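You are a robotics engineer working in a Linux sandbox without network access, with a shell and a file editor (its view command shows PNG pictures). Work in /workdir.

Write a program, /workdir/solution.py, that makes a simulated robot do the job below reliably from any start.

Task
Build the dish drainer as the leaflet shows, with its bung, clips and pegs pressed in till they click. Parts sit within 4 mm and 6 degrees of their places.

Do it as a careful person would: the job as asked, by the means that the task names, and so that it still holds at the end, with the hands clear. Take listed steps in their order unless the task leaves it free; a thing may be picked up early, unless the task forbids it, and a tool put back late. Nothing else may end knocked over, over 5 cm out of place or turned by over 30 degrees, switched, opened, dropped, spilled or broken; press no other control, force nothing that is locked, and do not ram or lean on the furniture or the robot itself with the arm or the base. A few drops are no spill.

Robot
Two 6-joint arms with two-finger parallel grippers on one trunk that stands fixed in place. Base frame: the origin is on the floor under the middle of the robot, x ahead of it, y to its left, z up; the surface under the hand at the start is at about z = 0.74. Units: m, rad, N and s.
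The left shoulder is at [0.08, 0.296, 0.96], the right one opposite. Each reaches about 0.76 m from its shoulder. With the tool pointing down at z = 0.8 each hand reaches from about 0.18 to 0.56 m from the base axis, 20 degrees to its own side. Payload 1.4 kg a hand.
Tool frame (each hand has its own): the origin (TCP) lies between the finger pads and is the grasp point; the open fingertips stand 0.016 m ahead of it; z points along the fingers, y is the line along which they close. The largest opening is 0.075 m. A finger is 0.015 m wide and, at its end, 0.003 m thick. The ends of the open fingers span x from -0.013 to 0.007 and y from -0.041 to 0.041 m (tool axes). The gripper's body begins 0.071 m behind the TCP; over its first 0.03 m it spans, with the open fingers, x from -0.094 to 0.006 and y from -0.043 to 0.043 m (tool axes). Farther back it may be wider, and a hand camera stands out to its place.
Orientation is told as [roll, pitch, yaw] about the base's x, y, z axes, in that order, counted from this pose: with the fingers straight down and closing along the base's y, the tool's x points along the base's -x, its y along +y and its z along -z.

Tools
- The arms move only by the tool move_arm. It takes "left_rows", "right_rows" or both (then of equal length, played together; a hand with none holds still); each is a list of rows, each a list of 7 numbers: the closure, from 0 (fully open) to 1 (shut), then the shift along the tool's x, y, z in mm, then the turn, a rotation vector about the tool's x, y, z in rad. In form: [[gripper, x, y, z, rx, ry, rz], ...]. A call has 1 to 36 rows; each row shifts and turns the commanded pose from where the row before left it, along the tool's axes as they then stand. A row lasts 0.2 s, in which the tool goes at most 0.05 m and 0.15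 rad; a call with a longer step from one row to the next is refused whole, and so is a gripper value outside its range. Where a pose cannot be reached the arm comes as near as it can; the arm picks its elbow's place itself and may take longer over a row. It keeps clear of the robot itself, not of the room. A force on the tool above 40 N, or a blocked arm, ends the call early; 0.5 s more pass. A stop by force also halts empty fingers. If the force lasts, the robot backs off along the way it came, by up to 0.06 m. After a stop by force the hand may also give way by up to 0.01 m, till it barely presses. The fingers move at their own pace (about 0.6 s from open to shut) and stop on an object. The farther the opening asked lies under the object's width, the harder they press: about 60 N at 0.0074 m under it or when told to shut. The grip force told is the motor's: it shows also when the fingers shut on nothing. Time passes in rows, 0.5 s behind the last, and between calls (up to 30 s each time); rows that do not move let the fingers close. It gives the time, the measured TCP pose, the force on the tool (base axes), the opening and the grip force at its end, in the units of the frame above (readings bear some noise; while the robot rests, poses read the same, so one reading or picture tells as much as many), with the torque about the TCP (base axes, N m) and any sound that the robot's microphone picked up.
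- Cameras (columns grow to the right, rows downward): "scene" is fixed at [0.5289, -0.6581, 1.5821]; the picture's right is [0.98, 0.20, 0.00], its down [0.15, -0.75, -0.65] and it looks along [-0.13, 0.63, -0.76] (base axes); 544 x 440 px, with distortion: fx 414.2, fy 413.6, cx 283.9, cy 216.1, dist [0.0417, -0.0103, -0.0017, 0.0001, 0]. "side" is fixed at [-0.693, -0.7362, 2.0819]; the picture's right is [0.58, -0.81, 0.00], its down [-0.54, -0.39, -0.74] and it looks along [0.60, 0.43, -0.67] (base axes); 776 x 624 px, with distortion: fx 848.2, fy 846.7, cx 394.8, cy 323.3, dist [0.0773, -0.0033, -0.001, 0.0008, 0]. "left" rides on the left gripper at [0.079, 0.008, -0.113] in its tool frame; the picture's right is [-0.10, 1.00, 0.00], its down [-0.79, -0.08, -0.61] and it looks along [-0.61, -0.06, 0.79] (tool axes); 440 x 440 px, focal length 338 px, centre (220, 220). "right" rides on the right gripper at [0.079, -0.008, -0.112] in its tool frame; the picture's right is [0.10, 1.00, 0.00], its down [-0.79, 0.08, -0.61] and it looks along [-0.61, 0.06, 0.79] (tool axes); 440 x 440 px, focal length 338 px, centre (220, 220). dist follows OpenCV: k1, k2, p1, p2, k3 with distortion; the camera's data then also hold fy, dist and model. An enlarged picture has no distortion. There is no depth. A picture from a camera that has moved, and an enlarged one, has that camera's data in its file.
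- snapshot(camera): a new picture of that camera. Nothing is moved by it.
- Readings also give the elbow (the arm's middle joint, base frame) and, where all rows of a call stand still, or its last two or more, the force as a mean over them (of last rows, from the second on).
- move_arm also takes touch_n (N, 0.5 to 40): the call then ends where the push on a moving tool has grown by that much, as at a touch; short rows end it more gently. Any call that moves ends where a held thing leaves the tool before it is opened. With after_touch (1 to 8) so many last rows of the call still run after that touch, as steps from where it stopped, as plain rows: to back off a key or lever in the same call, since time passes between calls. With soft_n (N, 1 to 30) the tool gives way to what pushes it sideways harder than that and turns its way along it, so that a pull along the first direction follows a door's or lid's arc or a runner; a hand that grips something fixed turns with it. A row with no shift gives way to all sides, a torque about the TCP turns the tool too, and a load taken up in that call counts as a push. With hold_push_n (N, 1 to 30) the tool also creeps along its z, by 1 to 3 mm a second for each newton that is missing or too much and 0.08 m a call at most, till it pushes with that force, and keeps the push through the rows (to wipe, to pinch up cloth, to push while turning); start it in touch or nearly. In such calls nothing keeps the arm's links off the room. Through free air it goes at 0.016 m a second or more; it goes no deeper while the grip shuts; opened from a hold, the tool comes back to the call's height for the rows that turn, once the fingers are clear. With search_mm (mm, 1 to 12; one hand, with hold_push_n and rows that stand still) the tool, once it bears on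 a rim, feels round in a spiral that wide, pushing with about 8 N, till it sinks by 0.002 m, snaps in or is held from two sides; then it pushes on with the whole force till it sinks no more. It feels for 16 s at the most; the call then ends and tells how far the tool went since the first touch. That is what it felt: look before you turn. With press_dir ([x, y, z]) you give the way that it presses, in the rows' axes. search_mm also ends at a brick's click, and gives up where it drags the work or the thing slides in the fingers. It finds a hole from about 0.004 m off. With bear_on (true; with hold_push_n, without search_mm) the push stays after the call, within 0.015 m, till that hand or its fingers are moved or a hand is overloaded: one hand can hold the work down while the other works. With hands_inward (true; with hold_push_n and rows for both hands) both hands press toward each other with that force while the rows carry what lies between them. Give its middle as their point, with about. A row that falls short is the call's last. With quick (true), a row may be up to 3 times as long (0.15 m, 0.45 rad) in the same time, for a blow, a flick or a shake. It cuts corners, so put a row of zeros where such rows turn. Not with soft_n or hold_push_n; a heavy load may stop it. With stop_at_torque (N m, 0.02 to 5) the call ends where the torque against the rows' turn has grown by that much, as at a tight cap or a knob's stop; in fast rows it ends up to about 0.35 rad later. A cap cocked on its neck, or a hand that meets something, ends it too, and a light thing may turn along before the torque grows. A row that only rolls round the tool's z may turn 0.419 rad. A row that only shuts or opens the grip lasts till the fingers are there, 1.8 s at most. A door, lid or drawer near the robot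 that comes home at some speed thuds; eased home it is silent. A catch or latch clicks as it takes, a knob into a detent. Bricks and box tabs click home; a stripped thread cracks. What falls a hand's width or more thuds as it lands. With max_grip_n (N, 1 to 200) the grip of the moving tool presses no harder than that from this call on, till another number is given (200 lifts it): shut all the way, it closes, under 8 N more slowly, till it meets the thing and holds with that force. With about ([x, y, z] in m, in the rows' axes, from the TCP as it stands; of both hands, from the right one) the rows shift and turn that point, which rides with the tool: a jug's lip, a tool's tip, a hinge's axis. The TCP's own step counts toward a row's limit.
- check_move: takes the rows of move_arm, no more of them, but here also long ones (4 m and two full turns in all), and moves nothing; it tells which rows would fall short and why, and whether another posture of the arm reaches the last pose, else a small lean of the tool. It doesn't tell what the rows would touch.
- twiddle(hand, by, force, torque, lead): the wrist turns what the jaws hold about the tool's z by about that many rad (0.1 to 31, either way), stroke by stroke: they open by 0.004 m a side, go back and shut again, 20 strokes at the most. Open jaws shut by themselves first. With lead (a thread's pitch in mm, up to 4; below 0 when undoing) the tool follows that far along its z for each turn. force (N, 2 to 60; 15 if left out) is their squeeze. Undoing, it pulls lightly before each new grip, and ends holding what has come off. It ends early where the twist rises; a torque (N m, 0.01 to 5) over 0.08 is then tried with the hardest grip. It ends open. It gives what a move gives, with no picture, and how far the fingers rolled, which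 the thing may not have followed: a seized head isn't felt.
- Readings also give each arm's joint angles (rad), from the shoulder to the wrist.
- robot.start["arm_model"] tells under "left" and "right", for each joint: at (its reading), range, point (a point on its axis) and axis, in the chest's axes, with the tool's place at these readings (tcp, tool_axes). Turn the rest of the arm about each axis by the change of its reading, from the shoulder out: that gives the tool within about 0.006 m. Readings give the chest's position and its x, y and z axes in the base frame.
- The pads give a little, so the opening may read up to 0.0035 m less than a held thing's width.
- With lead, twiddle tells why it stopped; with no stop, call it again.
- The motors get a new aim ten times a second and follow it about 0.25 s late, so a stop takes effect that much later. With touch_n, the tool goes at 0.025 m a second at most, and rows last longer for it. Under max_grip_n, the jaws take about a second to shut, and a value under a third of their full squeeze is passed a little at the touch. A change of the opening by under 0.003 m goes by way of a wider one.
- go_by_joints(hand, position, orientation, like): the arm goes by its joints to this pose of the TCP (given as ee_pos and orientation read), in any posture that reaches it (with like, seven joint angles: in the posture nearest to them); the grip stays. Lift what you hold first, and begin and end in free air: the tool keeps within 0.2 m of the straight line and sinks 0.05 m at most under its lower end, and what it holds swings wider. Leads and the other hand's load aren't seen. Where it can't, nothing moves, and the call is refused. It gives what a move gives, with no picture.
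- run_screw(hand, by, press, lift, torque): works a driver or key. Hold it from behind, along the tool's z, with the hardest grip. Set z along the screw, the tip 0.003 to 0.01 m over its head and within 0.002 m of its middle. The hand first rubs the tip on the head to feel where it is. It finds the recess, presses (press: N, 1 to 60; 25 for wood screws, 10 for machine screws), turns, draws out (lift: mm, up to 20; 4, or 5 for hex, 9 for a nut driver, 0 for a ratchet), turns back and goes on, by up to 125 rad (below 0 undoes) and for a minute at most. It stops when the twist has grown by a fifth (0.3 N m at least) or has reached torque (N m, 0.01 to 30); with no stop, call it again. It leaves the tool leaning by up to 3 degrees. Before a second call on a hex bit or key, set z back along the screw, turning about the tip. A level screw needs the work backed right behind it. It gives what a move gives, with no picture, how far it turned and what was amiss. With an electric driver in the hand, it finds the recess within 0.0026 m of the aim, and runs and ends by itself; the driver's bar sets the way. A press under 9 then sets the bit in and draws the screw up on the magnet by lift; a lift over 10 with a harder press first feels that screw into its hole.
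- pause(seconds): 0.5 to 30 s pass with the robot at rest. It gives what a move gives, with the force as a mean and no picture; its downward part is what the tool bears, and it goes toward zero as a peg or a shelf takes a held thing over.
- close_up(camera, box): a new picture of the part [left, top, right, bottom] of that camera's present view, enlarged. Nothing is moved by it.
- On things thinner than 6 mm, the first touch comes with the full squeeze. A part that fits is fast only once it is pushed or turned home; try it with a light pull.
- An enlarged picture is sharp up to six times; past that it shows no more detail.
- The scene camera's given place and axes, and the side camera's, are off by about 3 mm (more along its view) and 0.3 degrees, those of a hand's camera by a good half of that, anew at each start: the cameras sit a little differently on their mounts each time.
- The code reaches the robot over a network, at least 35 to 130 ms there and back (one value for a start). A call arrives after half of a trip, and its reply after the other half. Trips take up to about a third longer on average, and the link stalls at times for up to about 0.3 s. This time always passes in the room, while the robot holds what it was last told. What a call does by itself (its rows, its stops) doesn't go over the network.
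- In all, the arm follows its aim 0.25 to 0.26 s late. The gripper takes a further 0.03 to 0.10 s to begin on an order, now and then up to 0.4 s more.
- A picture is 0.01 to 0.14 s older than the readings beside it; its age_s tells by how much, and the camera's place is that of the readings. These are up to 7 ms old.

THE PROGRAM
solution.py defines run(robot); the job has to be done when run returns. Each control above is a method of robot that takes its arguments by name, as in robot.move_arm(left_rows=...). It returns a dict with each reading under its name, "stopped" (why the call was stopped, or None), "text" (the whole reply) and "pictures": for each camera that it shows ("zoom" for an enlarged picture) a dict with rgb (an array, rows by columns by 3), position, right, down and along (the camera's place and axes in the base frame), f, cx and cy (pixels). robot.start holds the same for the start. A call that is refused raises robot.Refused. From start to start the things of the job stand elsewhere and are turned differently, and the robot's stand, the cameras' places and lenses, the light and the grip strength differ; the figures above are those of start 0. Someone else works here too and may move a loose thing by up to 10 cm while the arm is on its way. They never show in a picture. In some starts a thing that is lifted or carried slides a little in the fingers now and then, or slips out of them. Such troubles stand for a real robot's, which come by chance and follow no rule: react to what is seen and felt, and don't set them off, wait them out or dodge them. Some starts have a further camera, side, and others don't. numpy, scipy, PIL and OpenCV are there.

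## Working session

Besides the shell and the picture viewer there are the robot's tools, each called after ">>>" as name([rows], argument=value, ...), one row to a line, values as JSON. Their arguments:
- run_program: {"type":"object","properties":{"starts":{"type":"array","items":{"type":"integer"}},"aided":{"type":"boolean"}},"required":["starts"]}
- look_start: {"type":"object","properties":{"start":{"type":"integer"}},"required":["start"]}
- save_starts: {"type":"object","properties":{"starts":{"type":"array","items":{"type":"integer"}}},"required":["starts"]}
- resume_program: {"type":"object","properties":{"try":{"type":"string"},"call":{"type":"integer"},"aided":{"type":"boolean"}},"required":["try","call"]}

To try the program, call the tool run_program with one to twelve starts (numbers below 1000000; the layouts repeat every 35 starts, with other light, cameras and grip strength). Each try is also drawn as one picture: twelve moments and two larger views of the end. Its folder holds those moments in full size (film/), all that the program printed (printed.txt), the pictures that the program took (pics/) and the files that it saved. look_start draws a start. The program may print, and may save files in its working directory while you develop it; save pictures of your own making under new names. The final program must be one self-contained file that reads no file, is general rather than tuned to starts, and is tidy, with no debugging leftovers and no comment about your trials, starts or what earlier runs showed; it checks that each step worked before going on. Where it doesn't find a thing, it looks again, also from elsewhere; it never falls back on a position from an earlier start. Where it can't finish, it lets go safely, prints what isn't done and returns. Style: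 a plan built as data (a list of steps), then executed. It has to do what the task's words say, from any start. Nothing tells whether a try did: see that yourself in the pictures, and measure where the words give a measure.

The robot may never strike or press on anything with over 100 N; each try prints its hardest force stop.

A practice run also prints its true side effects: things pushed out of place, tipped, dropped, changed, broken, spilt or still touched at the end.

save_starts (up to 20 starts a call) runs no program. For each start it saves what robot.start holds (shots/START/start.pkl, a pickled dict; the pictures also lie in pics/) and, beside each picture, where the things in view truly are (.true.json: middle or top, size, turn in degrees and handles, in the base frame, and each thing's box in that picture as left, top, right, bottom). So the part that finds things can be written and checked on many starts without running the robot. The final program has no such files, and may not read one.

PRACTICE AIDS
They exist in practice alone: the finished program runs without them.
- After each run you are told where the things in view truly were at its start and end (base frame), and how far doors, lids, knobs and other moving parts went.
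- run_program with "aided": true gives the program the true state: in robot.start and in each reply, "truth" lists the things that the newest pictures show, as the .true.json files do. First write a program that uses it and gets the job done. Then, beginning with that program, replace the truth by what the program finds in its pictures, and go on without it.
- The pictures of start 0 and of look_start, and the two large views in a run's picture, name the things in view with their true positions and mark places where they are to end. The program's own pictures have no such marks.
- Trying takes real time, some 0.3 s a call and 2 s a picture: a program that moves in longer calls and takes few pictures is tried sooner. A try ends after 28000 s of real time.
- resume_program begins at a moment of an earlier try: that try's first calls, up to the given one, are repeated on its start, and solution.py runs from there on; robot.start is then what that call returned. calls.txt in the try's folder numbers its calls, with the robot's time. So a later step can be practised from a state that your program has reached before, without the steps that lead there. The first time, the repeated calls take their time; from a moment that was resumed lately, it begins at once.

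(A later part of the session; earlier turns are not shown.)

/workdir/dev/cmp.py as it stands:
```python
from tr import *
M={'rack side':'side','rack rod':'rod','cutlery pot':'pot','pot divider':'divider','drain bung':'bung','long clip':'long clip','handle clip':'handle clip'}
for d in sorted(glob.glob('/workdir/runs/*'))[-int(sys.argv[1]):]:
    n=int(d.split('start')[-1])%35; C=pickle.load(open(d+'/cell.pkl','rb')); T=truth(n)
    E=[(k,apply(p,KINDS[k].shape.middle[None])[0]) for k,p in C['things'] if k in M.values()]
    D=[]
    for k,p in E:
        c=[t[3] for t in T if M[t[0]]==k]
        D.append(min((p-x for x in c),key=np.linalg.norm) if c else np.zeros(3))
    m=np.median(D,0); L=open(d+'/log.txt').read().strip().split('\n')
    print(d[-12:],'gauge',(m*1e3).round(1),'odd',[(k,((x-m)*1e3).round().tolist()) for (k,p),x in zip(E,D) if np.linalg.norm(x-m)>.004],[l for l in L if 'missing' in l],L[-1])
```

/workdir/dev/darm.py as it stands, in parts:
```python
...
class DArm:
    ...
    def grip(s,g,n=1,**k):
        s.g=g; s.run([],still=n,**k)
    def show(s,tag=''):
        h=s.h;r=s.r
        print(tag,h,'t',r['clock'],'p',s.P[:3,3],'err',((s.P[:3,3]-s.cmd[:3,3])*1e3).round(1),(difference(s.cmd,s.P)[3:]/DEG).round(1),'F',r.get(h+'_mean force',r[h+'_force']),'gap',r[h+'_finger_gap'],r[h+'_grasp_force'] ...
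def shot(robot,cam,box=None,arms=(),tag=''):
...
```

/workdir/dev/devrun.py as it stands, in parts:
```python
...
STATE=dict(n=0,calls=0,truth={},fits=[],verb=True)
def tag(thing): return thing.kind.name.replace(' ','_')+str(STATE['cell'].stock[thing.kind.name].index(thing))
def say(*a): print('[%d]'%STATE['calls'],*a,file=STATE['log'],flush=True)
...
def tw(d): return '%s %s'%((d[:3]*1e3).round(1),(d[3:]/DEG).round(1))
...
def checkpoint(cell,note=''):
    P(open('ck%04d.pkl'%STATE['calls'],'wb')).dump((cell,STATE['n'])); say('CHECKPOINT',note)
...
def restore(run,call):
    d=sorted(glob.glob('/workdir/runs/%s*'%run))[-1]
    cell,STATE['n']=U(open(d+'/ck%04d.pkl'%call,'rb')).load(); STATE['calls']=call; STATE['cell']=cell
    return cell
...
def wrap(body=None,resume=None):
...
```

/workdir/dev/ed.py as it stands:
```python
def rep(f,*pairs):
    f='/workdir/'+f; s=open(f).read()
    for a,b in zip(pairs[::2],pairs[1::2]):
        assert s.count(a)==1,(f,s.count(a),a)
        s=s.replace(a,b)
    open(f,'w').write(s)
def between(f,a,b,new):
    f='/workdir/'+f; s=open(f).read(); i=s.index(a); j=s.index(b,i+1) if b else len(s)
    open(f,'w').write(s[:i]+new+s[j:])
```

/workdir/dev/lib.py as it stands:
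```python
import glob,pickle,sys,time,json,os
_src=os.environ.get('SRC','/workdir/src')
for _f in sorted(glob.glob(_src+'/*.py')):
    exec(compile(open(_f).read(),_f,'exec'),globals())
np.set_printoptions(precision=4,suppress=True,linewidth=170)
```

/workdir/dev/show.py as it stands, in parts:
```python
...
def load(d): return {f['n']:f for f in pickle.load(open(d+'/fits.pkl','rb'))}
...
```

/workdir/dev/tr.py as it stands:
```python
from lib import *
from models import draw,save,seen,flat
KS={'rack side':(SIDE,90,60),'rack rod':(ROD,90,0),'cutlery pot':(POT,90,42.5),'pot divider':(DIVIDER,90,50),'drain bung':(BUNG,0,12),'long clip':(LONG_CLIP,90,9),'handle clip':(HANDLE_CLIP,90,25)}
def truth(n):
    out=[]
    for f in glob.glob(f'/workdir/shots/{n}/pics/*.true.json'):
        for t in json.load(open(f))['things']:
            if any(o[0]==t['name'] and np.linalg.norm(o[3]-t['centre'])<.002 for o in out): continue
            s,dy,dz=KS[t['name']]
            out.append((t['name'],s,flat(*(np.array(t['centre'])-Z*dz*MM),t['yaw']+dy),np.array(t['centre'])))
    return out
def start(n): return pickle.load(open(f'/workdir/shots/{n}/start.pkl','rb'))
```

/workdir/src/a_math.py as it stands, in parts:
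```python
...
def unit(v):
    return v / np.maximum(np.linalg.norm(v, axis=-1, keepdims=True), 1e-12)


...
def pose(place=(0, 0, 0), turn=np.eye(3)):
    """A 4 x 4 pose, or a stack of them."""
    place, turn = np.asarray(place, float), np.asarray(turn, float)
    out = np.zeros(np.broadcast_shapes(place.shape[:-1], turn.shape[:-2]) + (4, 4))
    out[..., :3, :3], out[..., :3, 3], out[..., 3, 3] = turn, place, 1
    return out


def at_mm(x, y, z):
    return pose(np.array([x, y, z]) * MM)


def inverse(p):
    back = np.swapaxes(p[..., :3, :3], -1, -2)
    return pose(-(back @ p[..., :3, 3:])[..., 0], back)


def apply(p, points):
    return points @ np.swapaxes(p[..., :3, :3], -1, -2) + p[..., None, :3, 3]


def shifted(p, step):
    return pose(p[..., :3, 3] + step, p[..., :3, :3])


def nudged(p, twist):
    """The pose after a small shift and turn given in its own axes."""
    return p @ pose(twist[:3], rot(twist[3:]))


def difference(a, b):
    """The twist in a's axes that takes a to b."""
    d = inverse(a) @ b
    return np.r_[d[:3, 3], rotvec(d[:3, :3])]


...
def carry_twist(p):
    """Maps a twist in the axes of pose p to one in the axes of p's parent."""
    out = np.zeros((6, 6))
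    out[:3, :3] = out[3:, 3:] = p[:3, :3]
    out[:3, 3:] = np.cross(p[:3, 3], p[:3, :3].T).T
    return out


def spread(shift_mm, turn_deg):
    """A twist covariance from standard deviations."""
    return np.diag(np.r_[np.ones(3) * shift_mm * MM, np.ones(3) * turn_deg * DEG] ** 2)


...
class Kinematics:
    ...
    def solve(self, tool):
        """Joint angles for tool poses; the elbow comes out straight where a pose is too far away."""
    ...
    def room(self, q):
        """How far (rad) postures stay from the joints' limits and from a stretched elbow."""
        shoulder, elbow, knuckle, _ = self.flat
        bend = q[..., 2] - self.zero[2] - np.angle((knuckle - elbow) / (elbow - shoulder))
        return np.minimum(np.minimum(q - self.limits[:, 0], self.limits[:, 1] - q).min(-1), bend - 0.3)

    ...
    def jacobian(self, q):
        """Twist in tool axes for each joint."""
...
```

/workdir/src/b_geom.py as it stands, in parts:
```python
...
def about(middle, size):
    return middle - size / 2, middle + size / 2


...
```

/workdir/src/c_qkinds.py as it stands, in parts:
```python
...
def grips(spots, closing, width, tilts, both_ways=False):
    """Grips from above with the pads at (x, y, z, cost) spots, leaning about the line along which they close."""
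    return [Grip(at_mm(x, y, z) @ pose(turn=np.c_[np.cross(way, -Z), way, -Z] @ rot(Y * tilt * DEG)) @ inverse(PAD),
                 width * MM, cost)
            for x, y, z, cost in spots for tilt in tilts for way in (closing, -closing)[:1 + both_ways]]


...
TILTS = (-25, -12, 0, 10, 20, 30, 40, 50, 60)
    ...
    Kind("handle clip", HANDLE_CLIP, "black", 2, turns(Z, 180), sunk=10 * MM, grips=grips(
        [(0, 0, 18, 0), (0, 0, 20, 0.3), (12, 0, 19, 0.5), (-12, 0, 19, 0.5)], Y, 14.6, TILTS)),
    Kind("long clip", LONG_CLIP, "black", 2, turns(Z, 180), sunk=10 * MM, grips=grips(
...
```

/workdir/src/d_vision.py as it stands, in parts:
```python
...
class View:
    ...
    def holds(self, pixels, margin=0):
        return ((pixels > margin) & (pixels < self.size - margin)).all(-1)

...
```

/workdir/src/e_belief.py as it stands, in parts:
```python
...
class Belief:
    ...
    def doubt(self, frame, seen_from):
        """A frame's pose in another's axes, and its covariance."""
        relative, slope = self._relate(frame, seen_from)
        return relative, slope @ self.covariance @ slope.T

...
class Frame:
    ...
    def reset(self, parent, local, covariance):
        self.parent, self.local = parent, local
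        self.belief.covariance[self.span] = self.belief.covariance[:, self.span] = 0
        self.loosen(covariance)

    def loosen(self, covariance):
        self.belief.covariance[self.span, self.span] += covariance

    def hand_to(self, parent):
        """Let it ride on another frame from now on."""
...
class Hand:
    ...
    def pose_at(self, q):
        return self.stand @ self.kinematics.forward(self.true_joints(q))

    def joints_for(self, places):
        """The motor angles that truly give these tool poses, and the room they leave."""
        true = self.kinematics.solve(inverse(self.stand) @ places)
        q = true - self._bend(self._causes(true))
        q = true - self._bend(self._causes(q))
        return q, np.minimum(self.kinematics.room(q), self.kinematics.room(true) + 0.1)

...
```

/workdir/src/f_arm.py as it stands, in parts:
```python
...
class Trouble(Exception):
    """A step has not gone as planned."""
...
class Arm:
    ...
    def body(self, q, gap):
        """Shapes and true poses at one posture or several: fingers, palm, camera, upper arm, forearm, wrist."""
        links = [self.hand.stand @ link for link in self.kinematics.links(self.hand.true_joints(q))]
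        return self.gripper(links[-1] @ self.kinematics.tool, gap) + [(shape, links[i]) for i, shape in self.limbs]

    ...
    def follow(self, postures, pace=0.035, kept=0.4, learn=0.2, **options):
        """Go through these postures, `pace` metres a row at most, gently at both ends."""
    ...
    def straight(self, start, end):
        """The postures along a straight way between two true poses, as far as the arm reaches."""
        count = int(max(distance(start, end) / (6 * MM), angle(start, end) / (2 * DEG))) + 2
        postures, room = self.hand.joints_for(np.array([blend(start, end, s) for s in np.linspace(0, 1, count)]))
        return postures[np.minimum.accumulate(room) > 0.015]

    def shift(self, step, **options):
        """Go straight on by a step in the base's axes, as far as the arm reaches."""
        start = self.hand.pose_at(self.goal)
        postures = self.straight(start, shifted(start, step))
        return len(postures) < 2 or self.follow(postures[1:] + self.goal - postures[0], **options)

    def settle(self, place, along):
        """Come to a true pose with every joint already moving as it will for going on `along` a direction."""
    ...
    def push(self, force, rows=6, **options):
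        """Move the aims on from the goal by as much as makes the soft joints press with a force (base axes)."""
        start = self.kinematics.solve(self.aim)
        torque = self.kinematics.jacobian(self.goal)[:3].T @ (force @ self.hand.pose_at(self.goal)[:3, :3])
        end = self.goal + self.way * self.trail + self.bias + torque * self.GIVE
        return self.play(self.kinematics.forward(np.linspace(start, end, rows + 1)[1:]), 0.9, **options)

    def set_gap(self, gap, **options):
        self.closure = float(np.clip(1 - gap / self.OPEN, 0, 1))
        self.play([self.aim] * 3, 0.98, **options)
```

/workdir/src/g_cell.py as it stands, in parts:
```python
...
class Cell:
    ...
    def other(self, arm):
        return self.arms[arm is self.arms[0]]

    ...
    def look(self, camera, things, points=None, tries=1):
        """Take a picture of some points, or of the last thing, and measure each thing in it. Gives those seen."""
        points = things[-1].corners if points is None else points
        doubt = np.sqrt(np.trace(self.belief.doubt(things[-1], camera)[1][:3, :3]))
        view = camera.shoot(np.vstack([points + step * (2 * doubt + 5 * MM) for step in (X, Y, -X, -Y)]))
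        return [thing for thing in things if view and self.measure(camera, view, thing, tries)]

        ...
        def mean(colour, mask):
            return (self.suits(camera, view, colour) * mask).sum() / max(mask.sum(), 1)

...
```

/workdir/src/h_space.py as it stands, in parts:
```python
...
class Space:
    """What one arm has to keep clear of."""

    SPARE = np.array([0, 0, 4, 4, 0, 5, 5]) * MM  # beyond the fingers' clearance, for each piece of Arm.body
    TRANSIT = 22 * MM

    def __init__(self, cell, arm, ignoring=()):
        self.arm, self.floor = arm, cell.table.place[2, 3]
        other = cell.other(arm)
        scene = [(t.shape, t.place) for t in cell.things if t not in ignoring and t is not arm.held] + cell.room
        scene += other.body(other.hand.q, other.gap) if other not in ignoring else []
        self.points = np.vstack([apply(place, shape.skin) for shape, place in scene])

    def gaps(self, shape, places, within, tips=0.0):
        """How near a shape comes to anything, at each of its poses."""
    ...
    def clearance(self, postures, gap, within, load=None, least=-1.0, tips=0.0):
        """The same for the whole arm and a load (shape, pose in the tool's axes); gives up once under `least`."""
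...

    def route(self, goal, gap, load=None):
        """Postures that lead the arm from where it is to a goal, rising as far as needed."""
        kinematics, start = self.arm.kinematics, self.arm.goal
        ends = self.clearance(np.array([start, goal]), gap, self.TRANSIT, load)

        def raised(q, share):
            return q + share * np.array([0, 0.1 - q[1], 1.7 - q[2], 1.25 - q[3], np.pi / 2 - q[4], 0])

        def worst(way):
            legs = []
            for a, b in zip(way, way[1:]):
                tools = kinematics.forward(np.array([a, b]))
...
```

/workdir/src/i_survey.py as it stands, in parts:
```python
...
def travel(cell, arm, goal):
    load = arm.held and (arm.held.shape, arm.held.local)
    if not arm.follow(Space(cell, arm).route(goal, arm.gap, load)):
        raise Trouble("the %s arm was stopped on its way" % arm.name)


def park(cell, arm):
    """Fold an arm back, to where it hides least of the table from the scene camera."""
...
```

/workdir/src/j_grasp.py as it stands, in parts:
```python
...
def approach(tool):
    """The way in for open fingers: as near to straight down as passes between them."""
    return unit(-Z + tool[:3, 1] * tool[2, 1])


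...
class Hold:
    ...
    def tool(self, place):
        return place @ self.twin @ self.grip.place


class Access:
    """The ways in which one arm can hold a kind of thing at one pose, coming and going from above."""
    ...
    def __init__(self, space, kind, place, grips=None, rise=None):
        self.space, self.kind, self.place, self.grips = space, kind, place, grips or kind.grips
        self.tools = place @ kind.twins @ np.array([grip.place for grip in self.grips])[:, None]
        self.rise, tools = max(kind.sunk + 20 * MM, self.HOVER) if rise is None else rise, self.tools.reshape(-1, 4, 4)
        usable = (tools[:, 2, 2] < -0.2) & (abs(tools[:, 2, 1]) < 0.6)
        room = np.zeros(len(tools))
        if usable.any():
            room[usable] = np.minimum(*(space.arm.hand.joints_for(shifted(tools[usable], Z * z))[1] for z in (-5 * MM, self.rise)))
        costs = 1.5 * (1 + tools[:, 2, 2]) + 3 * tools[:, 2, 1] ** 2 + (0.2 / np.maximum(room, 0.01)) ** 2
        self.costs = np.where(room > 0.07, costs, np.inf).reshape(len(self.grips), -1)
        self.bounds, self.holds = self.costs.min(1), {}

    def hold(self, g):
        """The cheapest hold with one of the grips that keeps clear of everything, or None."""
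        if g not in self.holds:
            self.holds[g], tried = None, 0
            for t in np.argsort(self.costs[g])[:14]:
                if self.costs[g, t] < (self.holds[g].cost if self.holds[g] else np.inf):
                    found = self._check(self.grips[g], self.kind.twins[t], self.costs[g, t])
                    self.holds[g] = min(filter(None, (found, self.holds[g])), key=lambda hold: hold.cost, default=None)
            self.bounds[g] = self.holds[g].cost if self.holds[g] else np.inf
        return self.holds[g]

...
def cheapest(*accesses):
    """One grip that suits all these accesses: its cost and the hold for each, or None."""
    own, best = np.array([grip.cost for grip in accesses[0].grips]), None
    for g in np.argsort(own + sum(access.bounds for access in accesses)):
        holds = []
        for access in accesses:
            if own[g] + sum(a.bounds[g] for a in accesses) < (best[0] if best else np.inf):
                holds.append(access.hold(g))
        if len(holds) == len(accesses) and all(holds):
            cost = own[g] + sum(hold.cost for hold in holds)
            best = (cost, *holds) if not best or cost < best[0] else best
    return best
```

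```bash
cd /workdir && python3 dev/cmp.py 3 2>&1 | cut -c1-300; cat > src/k_plan.py <<'EOF'

# ---------------------------------------------------------------- the plan

@dataclass(eq=False)
class Step:
    part: str
    seat: np.ndarray  # where the part belongs, in the axes of what carries it
    hosts: tuple = ()  # the steps whose parts carry it; without any, the tray does
    clicks: bool = False
    thing: Thing = None

    def carriers(self, cell):
        return [step.thing for step in self.hosts] or [cell.tray]

    def place(self, cell):
        places = [thing.place @ self.seat for thing in self.carriers(cell)]
        if len(places) == 1:
            return places[0]
        along = unit(places[1][:3, 3] - places[0][:3, 3])
        across = unit(np.cross(along, Z))
        return pose((places[0][:3, 3] + places[1][:3, 3]) / 2, np.c_[across, along, np.cross(across, along)])


def leaflet():
    """The steps in the order that the leaflet shows."""
    sides = tuple(Step("side", at_mm(0, y, FLOOR)) for y in (-SLOT_Y, SLOT_Y))
    pot = Step("pot", at_mm(0, POCKET_Y, FLOOR))
    return [
        Step("bung", at_mm(DRAIN_X, 0, FLOOR), clicks=True),
        *sides[::-1],
        *(Step("rod", at_mm(x, 0, LOW_BED + 5), sides) for x in LOW_NOTCHES),
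        *(Step("long clip", at_mm(np.mean(LOW_NOTCHES), 0, LOW_TOP - 10.3), (side,), clicks=True) for side in sides),
        *(Step("rod", at_mm(x, 0, HIGH_BED + 5), sides) for x in HIGH_NOTCHES),
        *(Step("handle clip", at_mm(np.mean(HIGH_NOTCHES), 0, HIGH_TOP - 10.3), (side,), clicks=True) for side in sides),
        *(Step("peg", at_mm(x, SOCKET_Y, FLOOR), clicks=True) for x in SOCKET_XS),
        pot,
        Step("divider", at_mm(0, 0, 3), (pot,)),
    ]
EOF
cat > dev/t_plan.py <<'EOF'
from devrun import *
STATE['log']=sys.stdout
for run in sys.argv[1:]:
    d=sorted(glob.glob('/workdir/runs/%s*'%run))[-1]; ck=sorted(glob.glob(d+'/ck*'))[0]
    cell=restore(run,int(ck[-8:-4])); print(run,cell.tray.place[:3,3])
    for step in leaflet():
        t0=time.time(); kind=KINDS[step.part]; seat=step.place(cell); out=[]; reach=''
        for arm in cell.arms:
            free=[t for t in cell.stock[step.part] if t.known and not t.fitted]
            sp=Space(cell,arm,[cell.other(arm)]); there=Access(sp,kind,seat); c=cheapest(there); reach+=' %s:%s'%(arm.name[0],c and '%.1f'%c[0])
            for t in free:
                c=cheapest(Access(sp,kind,t.place),there)
                if c: out.append((c[0],t,*c[1:]))
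        if out:
            c,t,a,b=min(out,key=lambda o:o[0]); 
            print('  ',step.part,reach,'->',a.arm.name,tag(t),'%.1f'%c,'grip',(a.grip.place@PAD)[:3,3]*1e3,'lean %.0f %.0f'%tuple(np.arccos(-h.tool(p)[2,2])/DEG for h,p in((a,t.place),(b,seat))),'open %.0f %.0f'%(a.opening*1e3,b.opening*1e3),'%.1fs'%(time.time()-t0))
        else: t=free[0] if free else cell.stock[step.part][-1]; print('  ',step.part,reach,'RELAY')
        t.reset(cell.table,inverse(cell.table.place)@seat,spread(1,1)); t.fitted=True; step.thing=t
EOF
cd dev; python3 t_plan.py 011_start0 011_start3
```

```text
s/011_start0 gauge [-8.6 -1.3 -0.2] odd [('rod', [-5.0, -2.0, 1.0])] ['[69] missing []'] [69] real time 155 cpu 23
/011_start10 gauge [-3.4 -0.8 -0.4] odd [('pot', [0.0, 2.0, -4.0])] ["[97] missing ['rod6']"] [97] real time 224 cpu 36
s/011_start3 gauge [-4.  -0.7  0.1] odd [] ["[100] missing ['rod5', 'rod6']"] [100] real time 241 cpu 39
011_start0 [0.4511 0.0347 0.7405]
   bung  l:0.5 r:0.7 -> left bung0 1.2 grip [ 0.   0.  20.5] lean 0 0 open 32 32 7.9s
   side  l:0.3 r:None RELAY
   side  l:1.4 r:0.3 -> right side1 0.7 grip [30.  0. 94.] lean 25 25 open 28 28 0.1s
   rod  l:0.3 r:0.4 -> left rod5 0.8 grip [0.  0.  1.5] lean 15 15 open 30 30 6.3s
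   rod  l:0.5 r:0.6 -> left rod2 0.9 grip [0.  0.  1.5] lean 0 10 open 30 21 4.4s
   rod  l:0.5 r:0.6 -> left rod3 0.8 grip [0.  0.  1.5] lean 0 0 open 30 21 4.1s
   rod  l:0.5 r:0.6 -> left rod4 0.8 grip [0.  0.  1.5] lean 0 0 open 30 21 4.1s
   long clip  l:0.5 r:0.4 -> right long_clip0 0.7 grip [ 0.  0. 18.] lean 12 12 open 35 35 0.4s
   long clip  l:0.4 r:None -> left long_clip1 1.0 grip [ 0.  0. 20.] lean 0 0 open 35 35 0.3s
   rod  l:0.6 r:0.9 -> left rod1 1.3 grip [0.  0.  1.5] lean 15 25 open 30 30 2.6s
   rod  l:1.0 r:1.4 -> left rod0 1.6 grip [0.  0.  1.5] lean 0 20 open 30 21 2.9s
   rod  l:0.9 r:1.2 -> left rod6 4.1 grip [  0.  -40.    1.5] lean 15 18 open 21 21 2.1s
   handle clip  l:None r:1.0 -> right handle_clip0 1.4 grip [-12.   0.  19.] lean 25 25 open 35 35 0.1s
   handle clip  l:1.0 r:None -> left handle_clip1 1.2 grip [ 0.  0. 20.] lean 12 12 open 35 35 0.3s
   peg  l:None r:0.7 -> right peg3 1.1 grip [ 0.  0. 80.] lean 19 20 open 32 32 1.1s
   peg  l:2.2 r:0.5 -> right peg2 0.8 grip [ 0.  0. 80.] lean 25 25 open 32 32 1.5s
   peg  l:0.5 r:0.3 -> right peg1 0.7 grip [ 0.  0. 80.] lean 25 25 open 32 32 1.7s
   peg  l:0.3 r:0.2 -> right peg0 1.2 grip [ 0.  0. 60.] lean 25 25 open 32 32 1.4s
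   pot  l:1.2 r:None RELAY
   divider  l:0.5 r:None RELAY
011_start3 [0.5571 0.0334 0.7412]
   bung  l:0.9 r:1.2 RELAY
   side  l:0.8 r:None RELAY
   side  l:None r:1.5 -> right side1 4.1 grip [-35.   0.  33.] lean 25 25 open 28 28 0.1s
   rod  l:0.7 r:0.9 -> left rod4 1.3 grip [0.  0.  1.5] lean 15 25 open 30 30 2.7s
   rod  l:0.8 r:1.2 -> left rod3 1.6 grip [0.  0.  1.5] lean 15 18 open 30 21 3.0s
   rod  l:0.7 r:0.9 -> left rod2 2.0 grip [0.  0.  1.5] lean 10 20 open 21 21 2.4s
   rod  l:0.6 r:0.8 -> left rod1 3.8 grip [0.  0.  1.5] lean 30 10 open 21 21 1.4s
   long clip  l:None r:0.5 -> right long_clip1 0.8 grip [ 0.  0. 18.] lean 25 25 open 35 35 0.1s
   long clip  l:0.5 r:None -> left long_clip0 0.7 grip [ 0.  0. 18.] lean 12 12 open 35 35 0.1s
   rod  l:1.6 r:4.7 -> left rod0 9.6 grip [  0.  -40.    1.5] lean 30 30 open 21 30 0.2s
   rod  l:2.2 r:2.9 RELAY
   rod  l:1.0 r:1.5 RELAY
   handle clip  l:None r:None RELAY
   handle clip  l:None r:None RELAY
   peg  l:None r:None RELAY
   peg  l:None r:3.1 -> right peg3 4.1 grip [ 0.  0. 80.] lean 60 60 open 32 32 0.5s
   peg  l:None r:0.4 -> right peg2 0.7 grip [ 0.  0. 80.] lean 25 25 open 32 32 0.5s
   peg  l:2.4 r:0.3 -> right peg1 0.7 grip [ 0.  0. 80.] lean 25 25 open 32 32 0.7s
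   pot  l:1.3 r:None RELAY
   divider  l:6.7 r:None RELAY
```

```bash
cd /workdir/dev && cat >> t_plan.py <<'EOF'
EOF
cat > t_why.py <<'EOF'
from devrun import *
STATE['log']=sys.stdout
run=sys.argv[1]; upto=int(sys.argv[2]); ai=int(sys.argv[3])
d=sorted(glob.glob('/workdir/runs/%s*'%run))[-1]; ck=sorted(glob.glob(d+'/ck*'))[0]
cell=restore(run,int(ck[-8:-4])); P_=leaflet()
for step in P_[:upto]:
    t=[t for t in cell.stock[step.part] if not t.fitted][0]
    t.reset(cell.table,inverse(cell.table.place)@step.place(cell),spread(1,1)); t.fitted=t.known=True; step.thing=t
step=P_[upto]; kind=KINDS[step.part]; arm=cell.arms[ai]; sp=Space(cell,arm,[cell.other(arm)]); A=Access(sp,kind,step.place(cell))
print(step.part,step.place(cell)[:3,3])
for g,grip in enumerate(kind.grips):
    for t in np.argsort(A.costs[g])[:int(sys.argv[4])]:
        if np.isfinite(A.costs[g,t]):
            tool=A.tools[g,t]; q,room=arm.hand.joints_for(tool[None]); body=arm.body(q,grip.width+.011)
            print((grip.place@PAD)[:3,3]*1e3,'z',tool[:3,2].round(2),'cost %.1f room %.2f'%(A.costs[g,t],room[0]),[round(sp.gaps(s,p,.02)[0]*1e3) for s,p in body])
EOF
python3 t_why.py 011_start3 12 1 1 | head -12; python3 t_why.py 011_start3 14 1 3 | head -20; python3 - <<'EOF'
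from devrun import *
STATE['log']=sys.stdout
cell=restore('011_start3',100); k=cell.arms[1].kinematics
print(k.flat,k.wrist_in_tool,k.limits,k.zero, [a.hand.foot.local[:3,3] for a in cell.arms], [a.hand.errors[6:12]/DEG for a in cell.arms])
EOF
```

```text
handle clip [ 0.6114 -0.0713  0.8536]
peg [ 0.632  -0.1137  0.744 ]
[np.complex128(0.01999114751080519+0.04090000000000005j), np.complex128(0.04454570674600894+0.3038000000000002j), np.complex128(0.2951826553169979+0.33250000000000013j), np.complex128(0.29568848188104835+0.25851005214716627j)] [-0.044   0.     -0.1663] [[-2.5831  3.0194]
 [-1.5359  2.0595]
 [ 0.0349  3.0543]
 [-1.5359  1.5359]
 [ 0.0349  3.1067]
 [-2.0595  2.0595]] [-0.4758  0.0932  1.6034  1.4376  1.5823 -0.4726] [array([0.0624, 0.3   , 0.9185]), array([ 0.0563, -0.3035,  0.922 ])] [array([-0.3457,  0.1704, -0.5722,  1.7498, -1.5657, -1.5643]), array([-0.0111, -0.8152,  0.5634, -1.0281, -0.2483,  1.4474])]
```

```bash
cd /workdir/dev && python3 - <<'EOF'
from ed import *
rep('src/c_qkinds.py','rot(Y * tilt * DEG))','rot(-Y * tilt * DEG))')
rep('src/c_qkinds.py','[(0, 0, 18, 0), (0, 0, 20, 0.3), (12, 0, 19, 0.5), (-12, 0, 19, 0.5)], Y, 14.6, TILTS)),',
 '[(0, 0, 19, 0), (0, 0, 21, 0.3), (12, 0, 20, 0.5), (-12, 0, 20, 0.5)], Y, 14.6, TILTS) + grips([(0, 0, 44.7, 1.5)], Y, 9.8, TILTS)),')
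rep('src/j_grasp.py','''        usable = (tools[:, 2, 2] < -0.2) & (abs(tools[:, 2, 1]) < 0.6)
''','''        usable = (tools[:, 2, 2] < -0.2) & (abs(tools[:, 2, 1]) < 0.6)
''','self.holds[g], tried = None, 0','self.holds[g] = None',
'if self.costs[g, t] < (self.holds[g].cost if self.holds[g] else np.inf):','if self.costs[g, t] + 0.3 < (self.holds[g].cost if self.holds[g] else np.inf):',
'if own[g] + sum(a.bounds[g] for a in accesses) < (best','if own[g] + sum(a.bounds[g] for a in accesses) + 0.3 < (best')
EOF
python3 t_plan.py 011_start3 011_start10
```

```text
011_start3 [0.5571 0.0334 0.7412]
   bung  l:0.8 r:1.1 RELAY
   side  l:0.5 r:None RELAY
   side  l:1.0 r:0.6 -> right side1 1.1 grip [30.  0. 94.] lean 40 40 open 28 28 0.1s
   rod  l:0.9 r:0.9 -> left rod4 1.3 grip [0.  0.  1.5] lean 15 25 open 30 30 2.1s
   rod  l:0.8 r:1.2 -> left rod3 1.6 grip [0.  0.  1.5] lean 15 18 open 30 21 2.0s
   rod  l:0.7 r:0.9 -> left rod2 2.1 grip [0.  0.  1.5] lean 18 18 open 21 21 1.9s
   rod  l:0.6 r:0.8 -> left rod1 4.0 grip [ 0.  20.   1.5] lean 33 15 open 21 21 1.1s
   long clip  l:0.8 r:0.5 -> right long_clip1 0.8 grip [ 0.  0. 18.] lean 20 20 open 35 35 0.3s
   long clip  l:0.4 r:1.3 -> left long_clip0 0.8 grip [ 0.  0. 18.] lean 10 10 open 35 35 0.2s
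   rod  l:1.6 r:2.2 -> left rod0 9.6 grip [  0.  -40.    1.5] lean 30 30 open 21 30 0.1s
   rod  l:1.9 r:2.5 RELAY
   rod  l:1.0 r:1.4 RELAY
   handle clip  l:1.6 r:0.8 -> right handle_clip0 1.5 grip [ 0.  0. 19.] lean 50 50 open 35 35 0.2s
   handle clip  l:0.6 r:None -> left handle_clip1 1.3 grip [ 0.  0. 19.] lean 40 40 open 35 35 0.0s
   peg  l:None r:0.9 -> right peg3 1.6 grip [ 0.  0. 80.] lean 49 50 open 32 32 0.8s
   peg  l:1.4 r:0.6 -> right peg2 1.1 grip [ 0.  0. 80.] lean 39 40 open 32 32 0.7s
   peg  l:0.7 r:0.4 -> right peg1 0.9 grip [ 0.  0. 80.] lean 20 20 open 32 32 0.1s
   peg  l:0.6 r:0.3 -> right peg0 0.9 grip [ 0.  0. 80.] lean 30 30 open 32 32 0.1s
   pot  l:1.2 r:None RELAY
   divider  l:5.5 r:None RELAY
011_start10 [ 0.5068 -0.0158  0.741 ]
   bung  l:0.8 r:0.7 -> right bung0 1.2 grip [ 0.   0.  20.5] lean 0 0 open 32 32 5.5s
   side  l:0.4 r:0.9 -> right side0 1.9 grip [30.  0. 94.] lean 50 50 open 28 28 0.2s
   side  l:1.2 r:0.4 -> right side1 0.9 grip [30.  0. 94.] lean 20 20 open 28 28 0.1s
   rod  l:0.8 r:0.5 -> left rod0 1.3 grip [0.  0.  1.5] lean 15 25 open 30 30 2.1s
   rod  l:0.8 r:0.7 -> left rod2 1.3 grip [0.  0.  1.5] lean 15 18 open 30 21 2.6s
   rod  l:0.7 r:0.6 -> left rod1 1.3 grip [0.  0.  1.5] lean 0 20 open 30 21 2.9s
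   rod  l:0.6 r:0.6 -> left rod3 1.3 grip [0.  0.  1.5] lean 0 10 open 30 21 2.3s
   long clip  l:0.9 r:0.4 -> right long_clip0 1.0 grip [ 0.  0. 20.] lean 10 10 open 35 35 0.4s
   long clip  l:0.4 r:0.7 -> left long_clip1 0.7 grip [ 0.  0. 18.] lean 10 10 open 35 35 0.2s
   rod  l:1.3 r:1.1 -> left rod4 2.9 grip [0.  0.  1.5] lean 31 41 open 21 30 1.1s
   rod  l:1.7 r:1.5 -> left rod5 5.3 grip [ 0.  20.   1.5] lean 33 33 open 21 21 1.2s
   rod  l:1.5 r:1.3 RELAY
   handle clip  l:3.6 r:1.0 -> right handle_clip1 1.5 grip [-12.   0.  20.] lean 30 30 open 35 35 0.4s
   handle clip  l:1.1 r:1.7 RELAY
   peg  l:None r:0.7 -> right peg1 1.2 grip [ 0.  0. 80.] lean 41 40 open 32 32 0.7s
   peg  l:1.5 r:0.5 -> right peg3 1.0 grip [ 0.  0. 80.] lean 12 12 open 32 32 1.0s
   peg  l:0.8 r:0.3 -> right peg2 0.8 grip [ 0.  0. 80.] lean 11 10 open 32 32 0.2s
   peg  l:0.6 r:0.2 -> right peg0 0.9 grip [ 0.  0. 80.] lean 31 30 open 32 32 0.1s
   pot  l:1.2 r:1.7 -> right pot0 3.2 grip [ 0.  0. 70.] lean 50 50 open 66 66 0.3s
   divider  l:1.0 r:None RELAY
```

```bash
cd /workdir && python3 - <<'EOF'
import sys; sys.path.insert(0,'dev')
from ed import *
rep('src/j_grasp.py','(abs(tools[:, 2, 1]) < 0.6)','(abs(tools[:, 2, 1]) < 0.85)')
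rep('src/h_space.py','''    def route(self, goal, gap, load=None):
        """Postures that lead the arm from where it is to a goal, rising as far as needed."""
        kinematics, start = self.arm.kinematics, self.arm.goal
''','''    def upward(self, q, gap, load):
        """Postures from this one straight up, till the hand and its load are above whatever may lie about."""
        tool = self.arm.hand.pose_at(q)
        lowest = min(tool[2, 3] - 0.016, *(apply(tool @ load[1], load[0].corners)[:, 2] if load else [9]))
        postures = self.arm.straight(tool, shifted(tool, Z * max(0, self.floor + self.ALOFT - lowest)))[::3]
        if len(postures) < 2:
            return [q]
        postures = postures + q - postures[0]
        clear = self.clearance(postures, gap, self.TRANSIT, load)
        return list(postures[np.minimum.accumulate(clear >= clear[0] - MM)])

    def route(self, goal, gap, load=None):
        """Postures that lead the arm from where it is to a goal: up, across and down."""
        up, down = self.upward(self.arm.goal, gap, load), self.upward(goal, gap, load)[::-1]
        return up[1:] + self.across(up[-1], down[0], gap, load) + down[1:]

    def across(self, start, goal, gap, load):
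        """Postures from one to another, rising as far as needed."""
        kinematics = self.arm.kinematics
''','''    TRANSIT = 22 * MM
''','''    TRANSIT = 22 * MM
    ALOFT = 0.115
''')
EOF
cat > src/l_hands.py <<'EOF'

# ---------------------------------------------------------------- taking things and putting them in place

class Lost(Trouble):
    """A thing is not where it was believed to be."""


def posture(arm, tool):
    postures, room = arm.hand.joints_for(tool[None])
    if room[0] < 0.02:
        raise Trouble("out of the %s arm's reach" % arm.name)
    return postures[0]


def make_way(cell, arm):
    park(cell, cell.other(arm))


def pick(cell, thing, hold):
    """Take a thing and lift it clear of what it stood in."""
    arm, kind = hold.arm, thing.kind
    make_way(cell, arm)
    arm.set_gap(hold.opening)
    way = approach(hold.tool(thing.place))
    travel(cell, arm, posture(arm, shifted(hold.tool(thing.place), -way * Access.HOVER)))
    thing.loosen(spread(1.5, 1))
    if not cell.look(arm.camera, [thing], tries=3):
        raise Lost("the %s is not where it was" % kind.name)
    say('hover',tw(difference(arm.hand.place,shifted(hold.tool(thing.place), -way * Access.HOVER))))
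    arm.settle(shifted(hold.tool(thing.place), -way * 25 * MM), way)
    arm.follow(arm.straight(arm.hand.pose_at(arm.goal), hold.tool(thing.place)), pace=8 * MM, kept=0.8)
    if not cell.look(arm.camera, [thing]):
        raise Lost("the %s is not between the fingers" % kind.name)
    say('at grip',tw(difference(arm.hand.place,hold.tool(thing.place))))
    arm.set_gap(0)
    off = difference(hold.tool(thing.place), arm.hand.place) * [1, 0, 1, 0, 1, 0]
    say('closed gap %.1f'%(arm.gap*1e3),arm.reply[arm.name+'_grasp_force'],tw(difference(arm.hand.place,hold.tool(thing.place))))
    if not -4.5 * MM < arm.gap - hold.grip.width < 2 * MM:
        raise Lost("the fingers missed the %s" % kind.name)
    in_tool = nudged(hold.grip.place, off)
    thing.reset(arm.hand, inverse(in_tool), carry_twist(in_tool) @ spread(np.array([1.5, 0.6, 1.5]), np.array([1, 2, 1])) @ carry_twist(in_tool).T)
    arm.held = thing
    arm.shift(Z * (kind.sunk + 20 * MM), pace=8 * MM)
    if not cell.look(arm.camera, [thing], tries=3):
        raise Lost("the %s is not in the hand" % kind.name)
    say('in hand',tw(difference(hold.grip.place,inverse(thing.local))),'gap %.1f'%(arm.gap*1e3))


def line_up(cell, arm, step, twin, height):
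    """Bring the held part to a height above its seat, judged by the cameras."""
    thing = arm.held
    for attempt in range(5):
        arm.settle(shifted(step.place(cell) @ twin, Z * height) @ inverse(thing.local), -Z)
        points = np.vstack([thing.corners, apply(step.place(cell), thing.shape.frame)])
        for camera in (arm.camera, cell.cameras[0]):
            cell.look(camera, step.carriers(cell) + [thing], np.vstack([points + d * 0.03 for d in (X, -X, Y, -Y)]))
        off = difference(step.place(cell), thing.place @ inverse(twin)) - np.r_[Z * height, 0, 0, 0]
        say('line up',tw(off),'sd',(np.sqrt(np.diag(cell.belief.doubt(thing,step.carriers(cell)[0])[1])[:3])*1e3).round(2))
        if abs(off[:2]).max() < 0.5 * MM:
            break


def put(cell, arm, step, hold):
    thing, kind = arm.held, arm.held.kind
    travel(cell, arm, posture(arm, shifted(step.place(cell) @ hold.twin, Z * (kind.sunk + 20 * MM)) @ inverse(thing.local)))
    cell.look(arm.camera, step.carriers(cell) + [thing], step.carriers(cell)[0].corners)
    line_up(cell, arm, step, hold.twin, kind.sunk + 6 * MM)
    checkpoint(cell,'lined up')


def choose(cell, step):
    kind, found = KINDS[step.part], []
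    for arm in cell.arms:
        space = Space(cell, arm, [cell.other(arm)])
        there = Access(space, kind, step.place(cell))
        for thing in cell.stock[step.part]:
            if thing.known and not thing.fitted:
                here = Access(space, kind, thing.place)
                if (here.bounds + there.bounds).min() + 0.3 < min((f[0] for f in found), default=np.inf):
                    best = cheapest(here, there)
                    found += [(best[0], thing, *best[1:])] if best else []
    return min(found, key=lambda f: f[0])[1:]
EOF
cat > solution.py <<'EOF'
import sys; sys.path.insert(0,'/workdir/dev')
from devrun import *
@wrap(resume=('011_start0',69))
def run(cell):
    step=leaflet()[0]
    thing,a,b=choose(cell,step); arm=a.arm
    pick(cell,thing,a); put(cell,arm,step,b)
    def st(n): say(n,tw(difference(step.place(cell),thing.place@inverse(b.twin))),'F',arm.force,'dq',((arm.kinematics.solve(arm.aim)-arm.hand.q)/DEG).round(2),arm.reply[arm.name+'_moment'])
    st('hover')
    arm.shift(-Z*(thing.place[2,3]-step.place(cell)[2,3]),pace=3*MM,learn=0,kept=.9); st('down')
    say('tau/N',arm.kinematics.jacobian(arm.goal)[:3].T@(-Z@arm.hand.place[:3,:3]))
    for f in (3,6,10,14,18,22,26):
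        arm.push(-Z*f,3); st('push %d'%f)
        if arm.clicked: break
    cell.look(arm.camera,[cell.tray,thing],np.vstack([thing.corners+d*.04 for d in(X,-X,Y,-Y)])); st('seen')
    arm.push(Z*0); st('relaxed')
    arm.set_gap(b.opening); st('open')
    thing.hand_to(cell.tray); arm.held=None; thing.loosen(spread(1,1))
    arm.shift(Z*.04); cell.look(arm.camera,[cell.tray,thing],np.vstack([thing.corners+d*.04 for d in(X,-X,Y,-Y)])); st('left')
EOF
```

```text
(no output)
```

>>> resume_program(try="runs/011_start0", call=69)

```text
start 0: the program ran to its end; ended at 139 s after 39 calls; force stops 0; side effects: none; picture: runs/012_start0/film.png
truly, at the start (base frame, m): rack side middle [0.535, -0.256, 0.808], turned -94.0 degrees; rack side middle [0.53, -0.321, 0.808], turned -94.0 degrees; rack rod middle [0.28, 0.392, 0.761], turned -81.0 degrees; rack rod middle [0.319, 0.398, 0.761], turned -81.0 degrees; rack rod middle [0.359, 0.404, 0.761], turned -81.0 degrees; rack rod middle [0.397, 0.41, 0.761], turned -81.0 degrees; rack rod middle [0.438, 0.416, 0.761], turned -81.0 degrees; rack rod middle [0.566, 0.386, 0.746], turned -91.0 degrees; rack rod middle [0.517, 0.428, 0.761], turned -81.0 degrees; cutlery pot middle [0.343, -0.243, 0.79], turned -28.0 degrees; pot divider middle [0.366, -0.37, 0.798], turned -94.0 degrees; drain bung middle [0.3, -0.131, 0.752], turned -123.0 degrees; long clip middle [0.249, 0.167, 0.749], turned 33.0 degrees; handle clip middle [0.328, 0.103, 0.765], turned 0.0 degrees; long clip middle [0.246, 0.001, 0.749], turned -12.0 degrees; handle clip middle [0.311, 0.016, 0.765], turned -3.0 degrees
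truly, at the end (base frame, m): rack side middle [0.535, -0.256, 0.808], turned -94.0 degrees; rack side middle [0.53, -0.321, 0.808], turned -94.0 degrees; rack rod middle [0.28, 0.392, 0.761], turned -81.0 degrees; rack rod middle [0.319, 0.398, 0.761], turned -81.0 degrees; rack rod middle [0.359, 0.404, 0.761], turned -81.0 degrees; rack rod middle [0.397, 0.41, 0.761], turned -81.0 degrees; rack rod middle [0.438, 0.416, 0.761], turned -81.0 degrees; rack rod middle [0.566, 0.386, 0.746], turned -91.0 degrees; rack rod middle [0.517, 0.428, 0.761], turned -81.0 degrees; cutlery pot middle [0.343, -0.243, 0.79], turned -28.0 degrees; pot divider middle [0.366, -0.37, 0.798], turned -94.0 degrees; drain bung middle [0.415, 0.035, 0.758], turned -107.0 degrees; long clip middle [0.249, 0.167, 0.749], turned 33.0 degrees; handle clip middle [0.328, 0.103, 0.765], turned 0.0 degrees; long clip middle [0.246, 0.001, 0.749], turned -12.0 degrees; handle clip middle [0.311, 0.016, 0.765], turned -3.0 degrees
```

```bash
cd /workdir && cat $(ls -d runs/* | tail -1)/log.txt | cut -c1-200
```

```text
[72]   fit 55 left bung0 0.76 442 sur 0.8 [ 1.4 -0.9  0. ] [-0.1  0.4  0.2]
[72] hover [-3.7 -1.4  1. ] [-0.1 -0.  -0.4]
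[75]   fit 56 left bung0 0.77 442 sur 0.4 [ 0.3  0.4 -0.2] [0.  0.1 0.1]
[75] at grip [-0.9  1.6  2.4] [-0.2  0.2  0.1]
[76] closed gap 10.8 60.2 [-0.8  1.2  2.2] [-0.1  0.2  0.1]
[78]   fit 57 left bung0 0.80 331 sur 0.6 [ 0.3 -0.4  0. ] [-0.6 -0.2 -0. ]
[78] in hand [ 1.   0.1 -2.1] [-0.6 -0.  -0. ] gap 10.7
[80]   fit 58 left tray0 0.85 500 sur 1.2 [0.8 0.4 1.2] [ 0.1 -0.1  0.1]
[80]   fit 59 left bung0 0.75 205 sur 0.6 [ 0.1  0.  -0.3] [-0.1  0.1 -0. ]
[82]   fit 60 left tray0 0.87 500 sur 0.9 [-0.4 -0.6 -0.1] [ 0.1 -0.  -0. ]
[82]   fit 61 left bung0 0.70 347 sur 0.1 [-0. -0.  0.] [-0.   0.1 -0. ]
[83]   fit 62 scene tray0 0.72 425 sur 0.5 [-0.  -0.   0.1] [-0.  0. -0.]
[83]   fit 63 scene bung0 0.74 201 sur 0.6 [-0.1 -0.   0.1] [-0.1 -0.3 -0. ]
[83] line up [1.3 0.9 1.8] [-0.2 -0.2 -0.1] sd [0.22 0.23 0.35]
[85]   fit 64 left tray0 0.83 500 sur 1.2 [-0.8 -0.7 -0.1] [ 0.   0.  -0.1]
[85]   fit 65 left bung0 0.72 349 sur 0.1 [-0.  0. -0.] [-0.   0.1  0. ]
[86]   fit 66 scene tray0 0.73 500 sur 0.2 [-0.  0.  0.] [0. 0. 0.]
[86]   fit 67 scene bung0 0.76 201 sur 0.5 [ 0.1  0.  -0.1] [ 0.1  0.  -0. ]
[86] line up [ 0.3  0.6 -0.2] [-0.2  0.   0. ] sd [0.23 0.25 0.37]
[88]   fit 68 left tray0 0.85 500 sur 0.5 [-0.1 -0.2  0.1] [ 0.  -0.1 -0. ]
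[88]   fit 69 left bung0 0.71 347 sur 0.2 [-0.  0. -0.] [-0.   0.1  0. ]
[89]   fit 70 scene tray0 0.73 497 sur 0.2 [-0.  0. -0.] [0. 0. 0.]
[89]   fit 71 scene bung0 0.78 199 sur 0.4 [ 0.   0.  -0.1] [ 0.1  0.  -0. ]
[89] line up [-0.1  1.2 -1.2] [0.2 0.1 0.2] sd [0.22 0.23 0.36]
[91]   fit 72 left tray0 0.83 500 sur 0.6 [ 0.2 -0.1  0.1] [ 0.  -0.1  0. ]
[91]   fit 73 left bung0 0.74 352 sur 0.3 [-0.  0. -0.] [ 0.  0. -0.]
[92]   fit 74 scene tray0 0.74 500 sur 0.1 [-0.  0. -0.] [0. 0. 0.]
[92]   fit 75 scene bung0 0.78 204 sur 0.3 [ 0.  -0.  -0.1] [ 0.  -0.1 -0. ]
[92] line up [-0.5 -1.2  0.6] [-0.2  0.  -0.2] sd [0.22 0.23 0.36]
[94]   fit 76 left tray0 0.86 500 sur 0.4 [-0.   0.1  0. ] [ 0.1 -0.  -0. ]
[94]   fit 77 left bung0 0.72 347 sur 0.2 [-0.  0. -0.] [ 0.  0. -0.]
[95]   fit 78 scene tray0 0.72 411 sur 0.3 [-0.  0.  0.] [ 0.  0. -0.]
[95]   fit 79 scene bung0 0.77 196 sur 0.4 [-0.1 -0.   0. ] [ 0. -0. -0.]
[95] line up [ 0.6  0.6 -0.3] [ 0.2 -0.   0.2] sd [0.21 0.22 0.35]
[95] CHECKPOINT lined up
[95] hover [ 0.6  0.6 11.7] [ 0.2 -0.   0.2] F [-0.2  0.3  1.1] dq [ 0.31  0.46 -0.14  0.04  0.07  0.23] [-0.02, -0.01, 0.01]
[96] down [-0.2 -0.6  6.2] [ 0.  -0.   0.2] F [0.  0.8 2.5] dq [ 0.24  1.16  0.06 -0.82  0.04  0.  ] [0.02, 0.05, 0.03]
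[96] tau/N [ 0.0051  0.4104  0.2012 -0.0122  0.0427  0.0007]
[97] push 3 [-0.  -0.4  4.7] [ 0.2 -0.2  0.1] F [0.4 0.4 4.4] dq [ 0.21  1.91  0.39 -0.77  0.61  0.04] [0.05, 0.06, -0.02]
[98] push 6 [-0.   0.1  2.6] [ 0.3 -0.2  0.2] F [0.7 0.5 7.9] dq [ 0.21  2.55  0.75 -0.75  1.21 -0.01] [0.12, 0.04, 0.0]
[99]    >> ['heard: snap']
[99] push 10 [-0.7  0.3 -0.7] [0.5 0.  0.1] F [-2.1  1.4  9.8] dq [ 0.17  3.22  1.39 -0.87  2.14  0.02] [-0.02, 0.06, 0.01]
[100] push 14 [-0.6  0.3 -1.7] [0.6 0.  0.1] F [-0.3  0.6 13.8] dq [ 0.17  4.24  2.02 -1.09  3.06  0.02] [0.01, 0.05, -0.02]
[101] push 18 [-0.6  0.4 -2.5] [0.6 0.  0.1] F [ 0.6  0.  17.6] dq [ 0.19  5.34  2.53 -1.23  4.04  0.04] [0.0, 0.12, -0.03]
[102] push 22 [-1.6  0.1 -3.5] [ 0.6 -0.1  0.1] F [-2.4  1.9 21.4] dq [ 0.09  6.61  2.69 -1.11  4.97 -0.06] [0.0, 0.12, -0.04]
[103] push 26 [-1.7  1.4 -4.7] [0.8 0.3 0.1] F [-1.  -0.9 24.4] dq [ 0.23  7.4   3.63 -1.78  5.94  0.09] [-0.03, 0.13, 0.01]
[104]   fit 80 left tray0 0.77 500 sur 1.6 [-1.7  1.2 -0.7] [ 0.2  0.3 -0.1]
[104]   fit 81 left bung0 0.75 111 sur 0.2 [-0. -0.  0.] [-0.  0.  0.]
[104] seen [ 0.1  0.1 -4.2] [ 0.6 -0.   0.2] F [-1.  -0.9 24.4] dq [ 0.23  7.4   3.63 -1.78  5.94  0.09] [-0.03, 0.13, 0.01]
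[105] relaxed [ 1.6 -1.8  2.5] [-0.  -0.4  0.2] F [1.7 0.9 2.2] dq [ 0.2   0.68 -0.12 -0.12 -0.13  0.03] [-0.01, 0.06, -0.03]
[106] open [ 1.2 -1.8  1.5] [-0.2 -0.3  0.3] F [-0.23  0.08  0.57] dq [ 0.26  0.6  -0.27  0.07  0.04  0.02] [-0.02, 0.01, -0.03]
[108]   fit 82 left tray0 0.87 500 sur 0.9 [ 0.8 -1.   0.7] [-0.1 -0.2 -0. ]
[108]   fit 83 left bung0 0.85 426 sur 1.5 [ 0.5  1.8 -0.3] [0.3 0.3 0. ]
[108] left [ 0.2 -0.1  1.1] [-0.2  0.2  0.3] F [-0.1  0.2 -0.1] dq [ 0.17 -0.24 -0.71  0.54  0.04 -0.06] [-0.02, -0.03, 0.0]
[108] CHECKPOINT end
[108] real time 87 cpu 11
```

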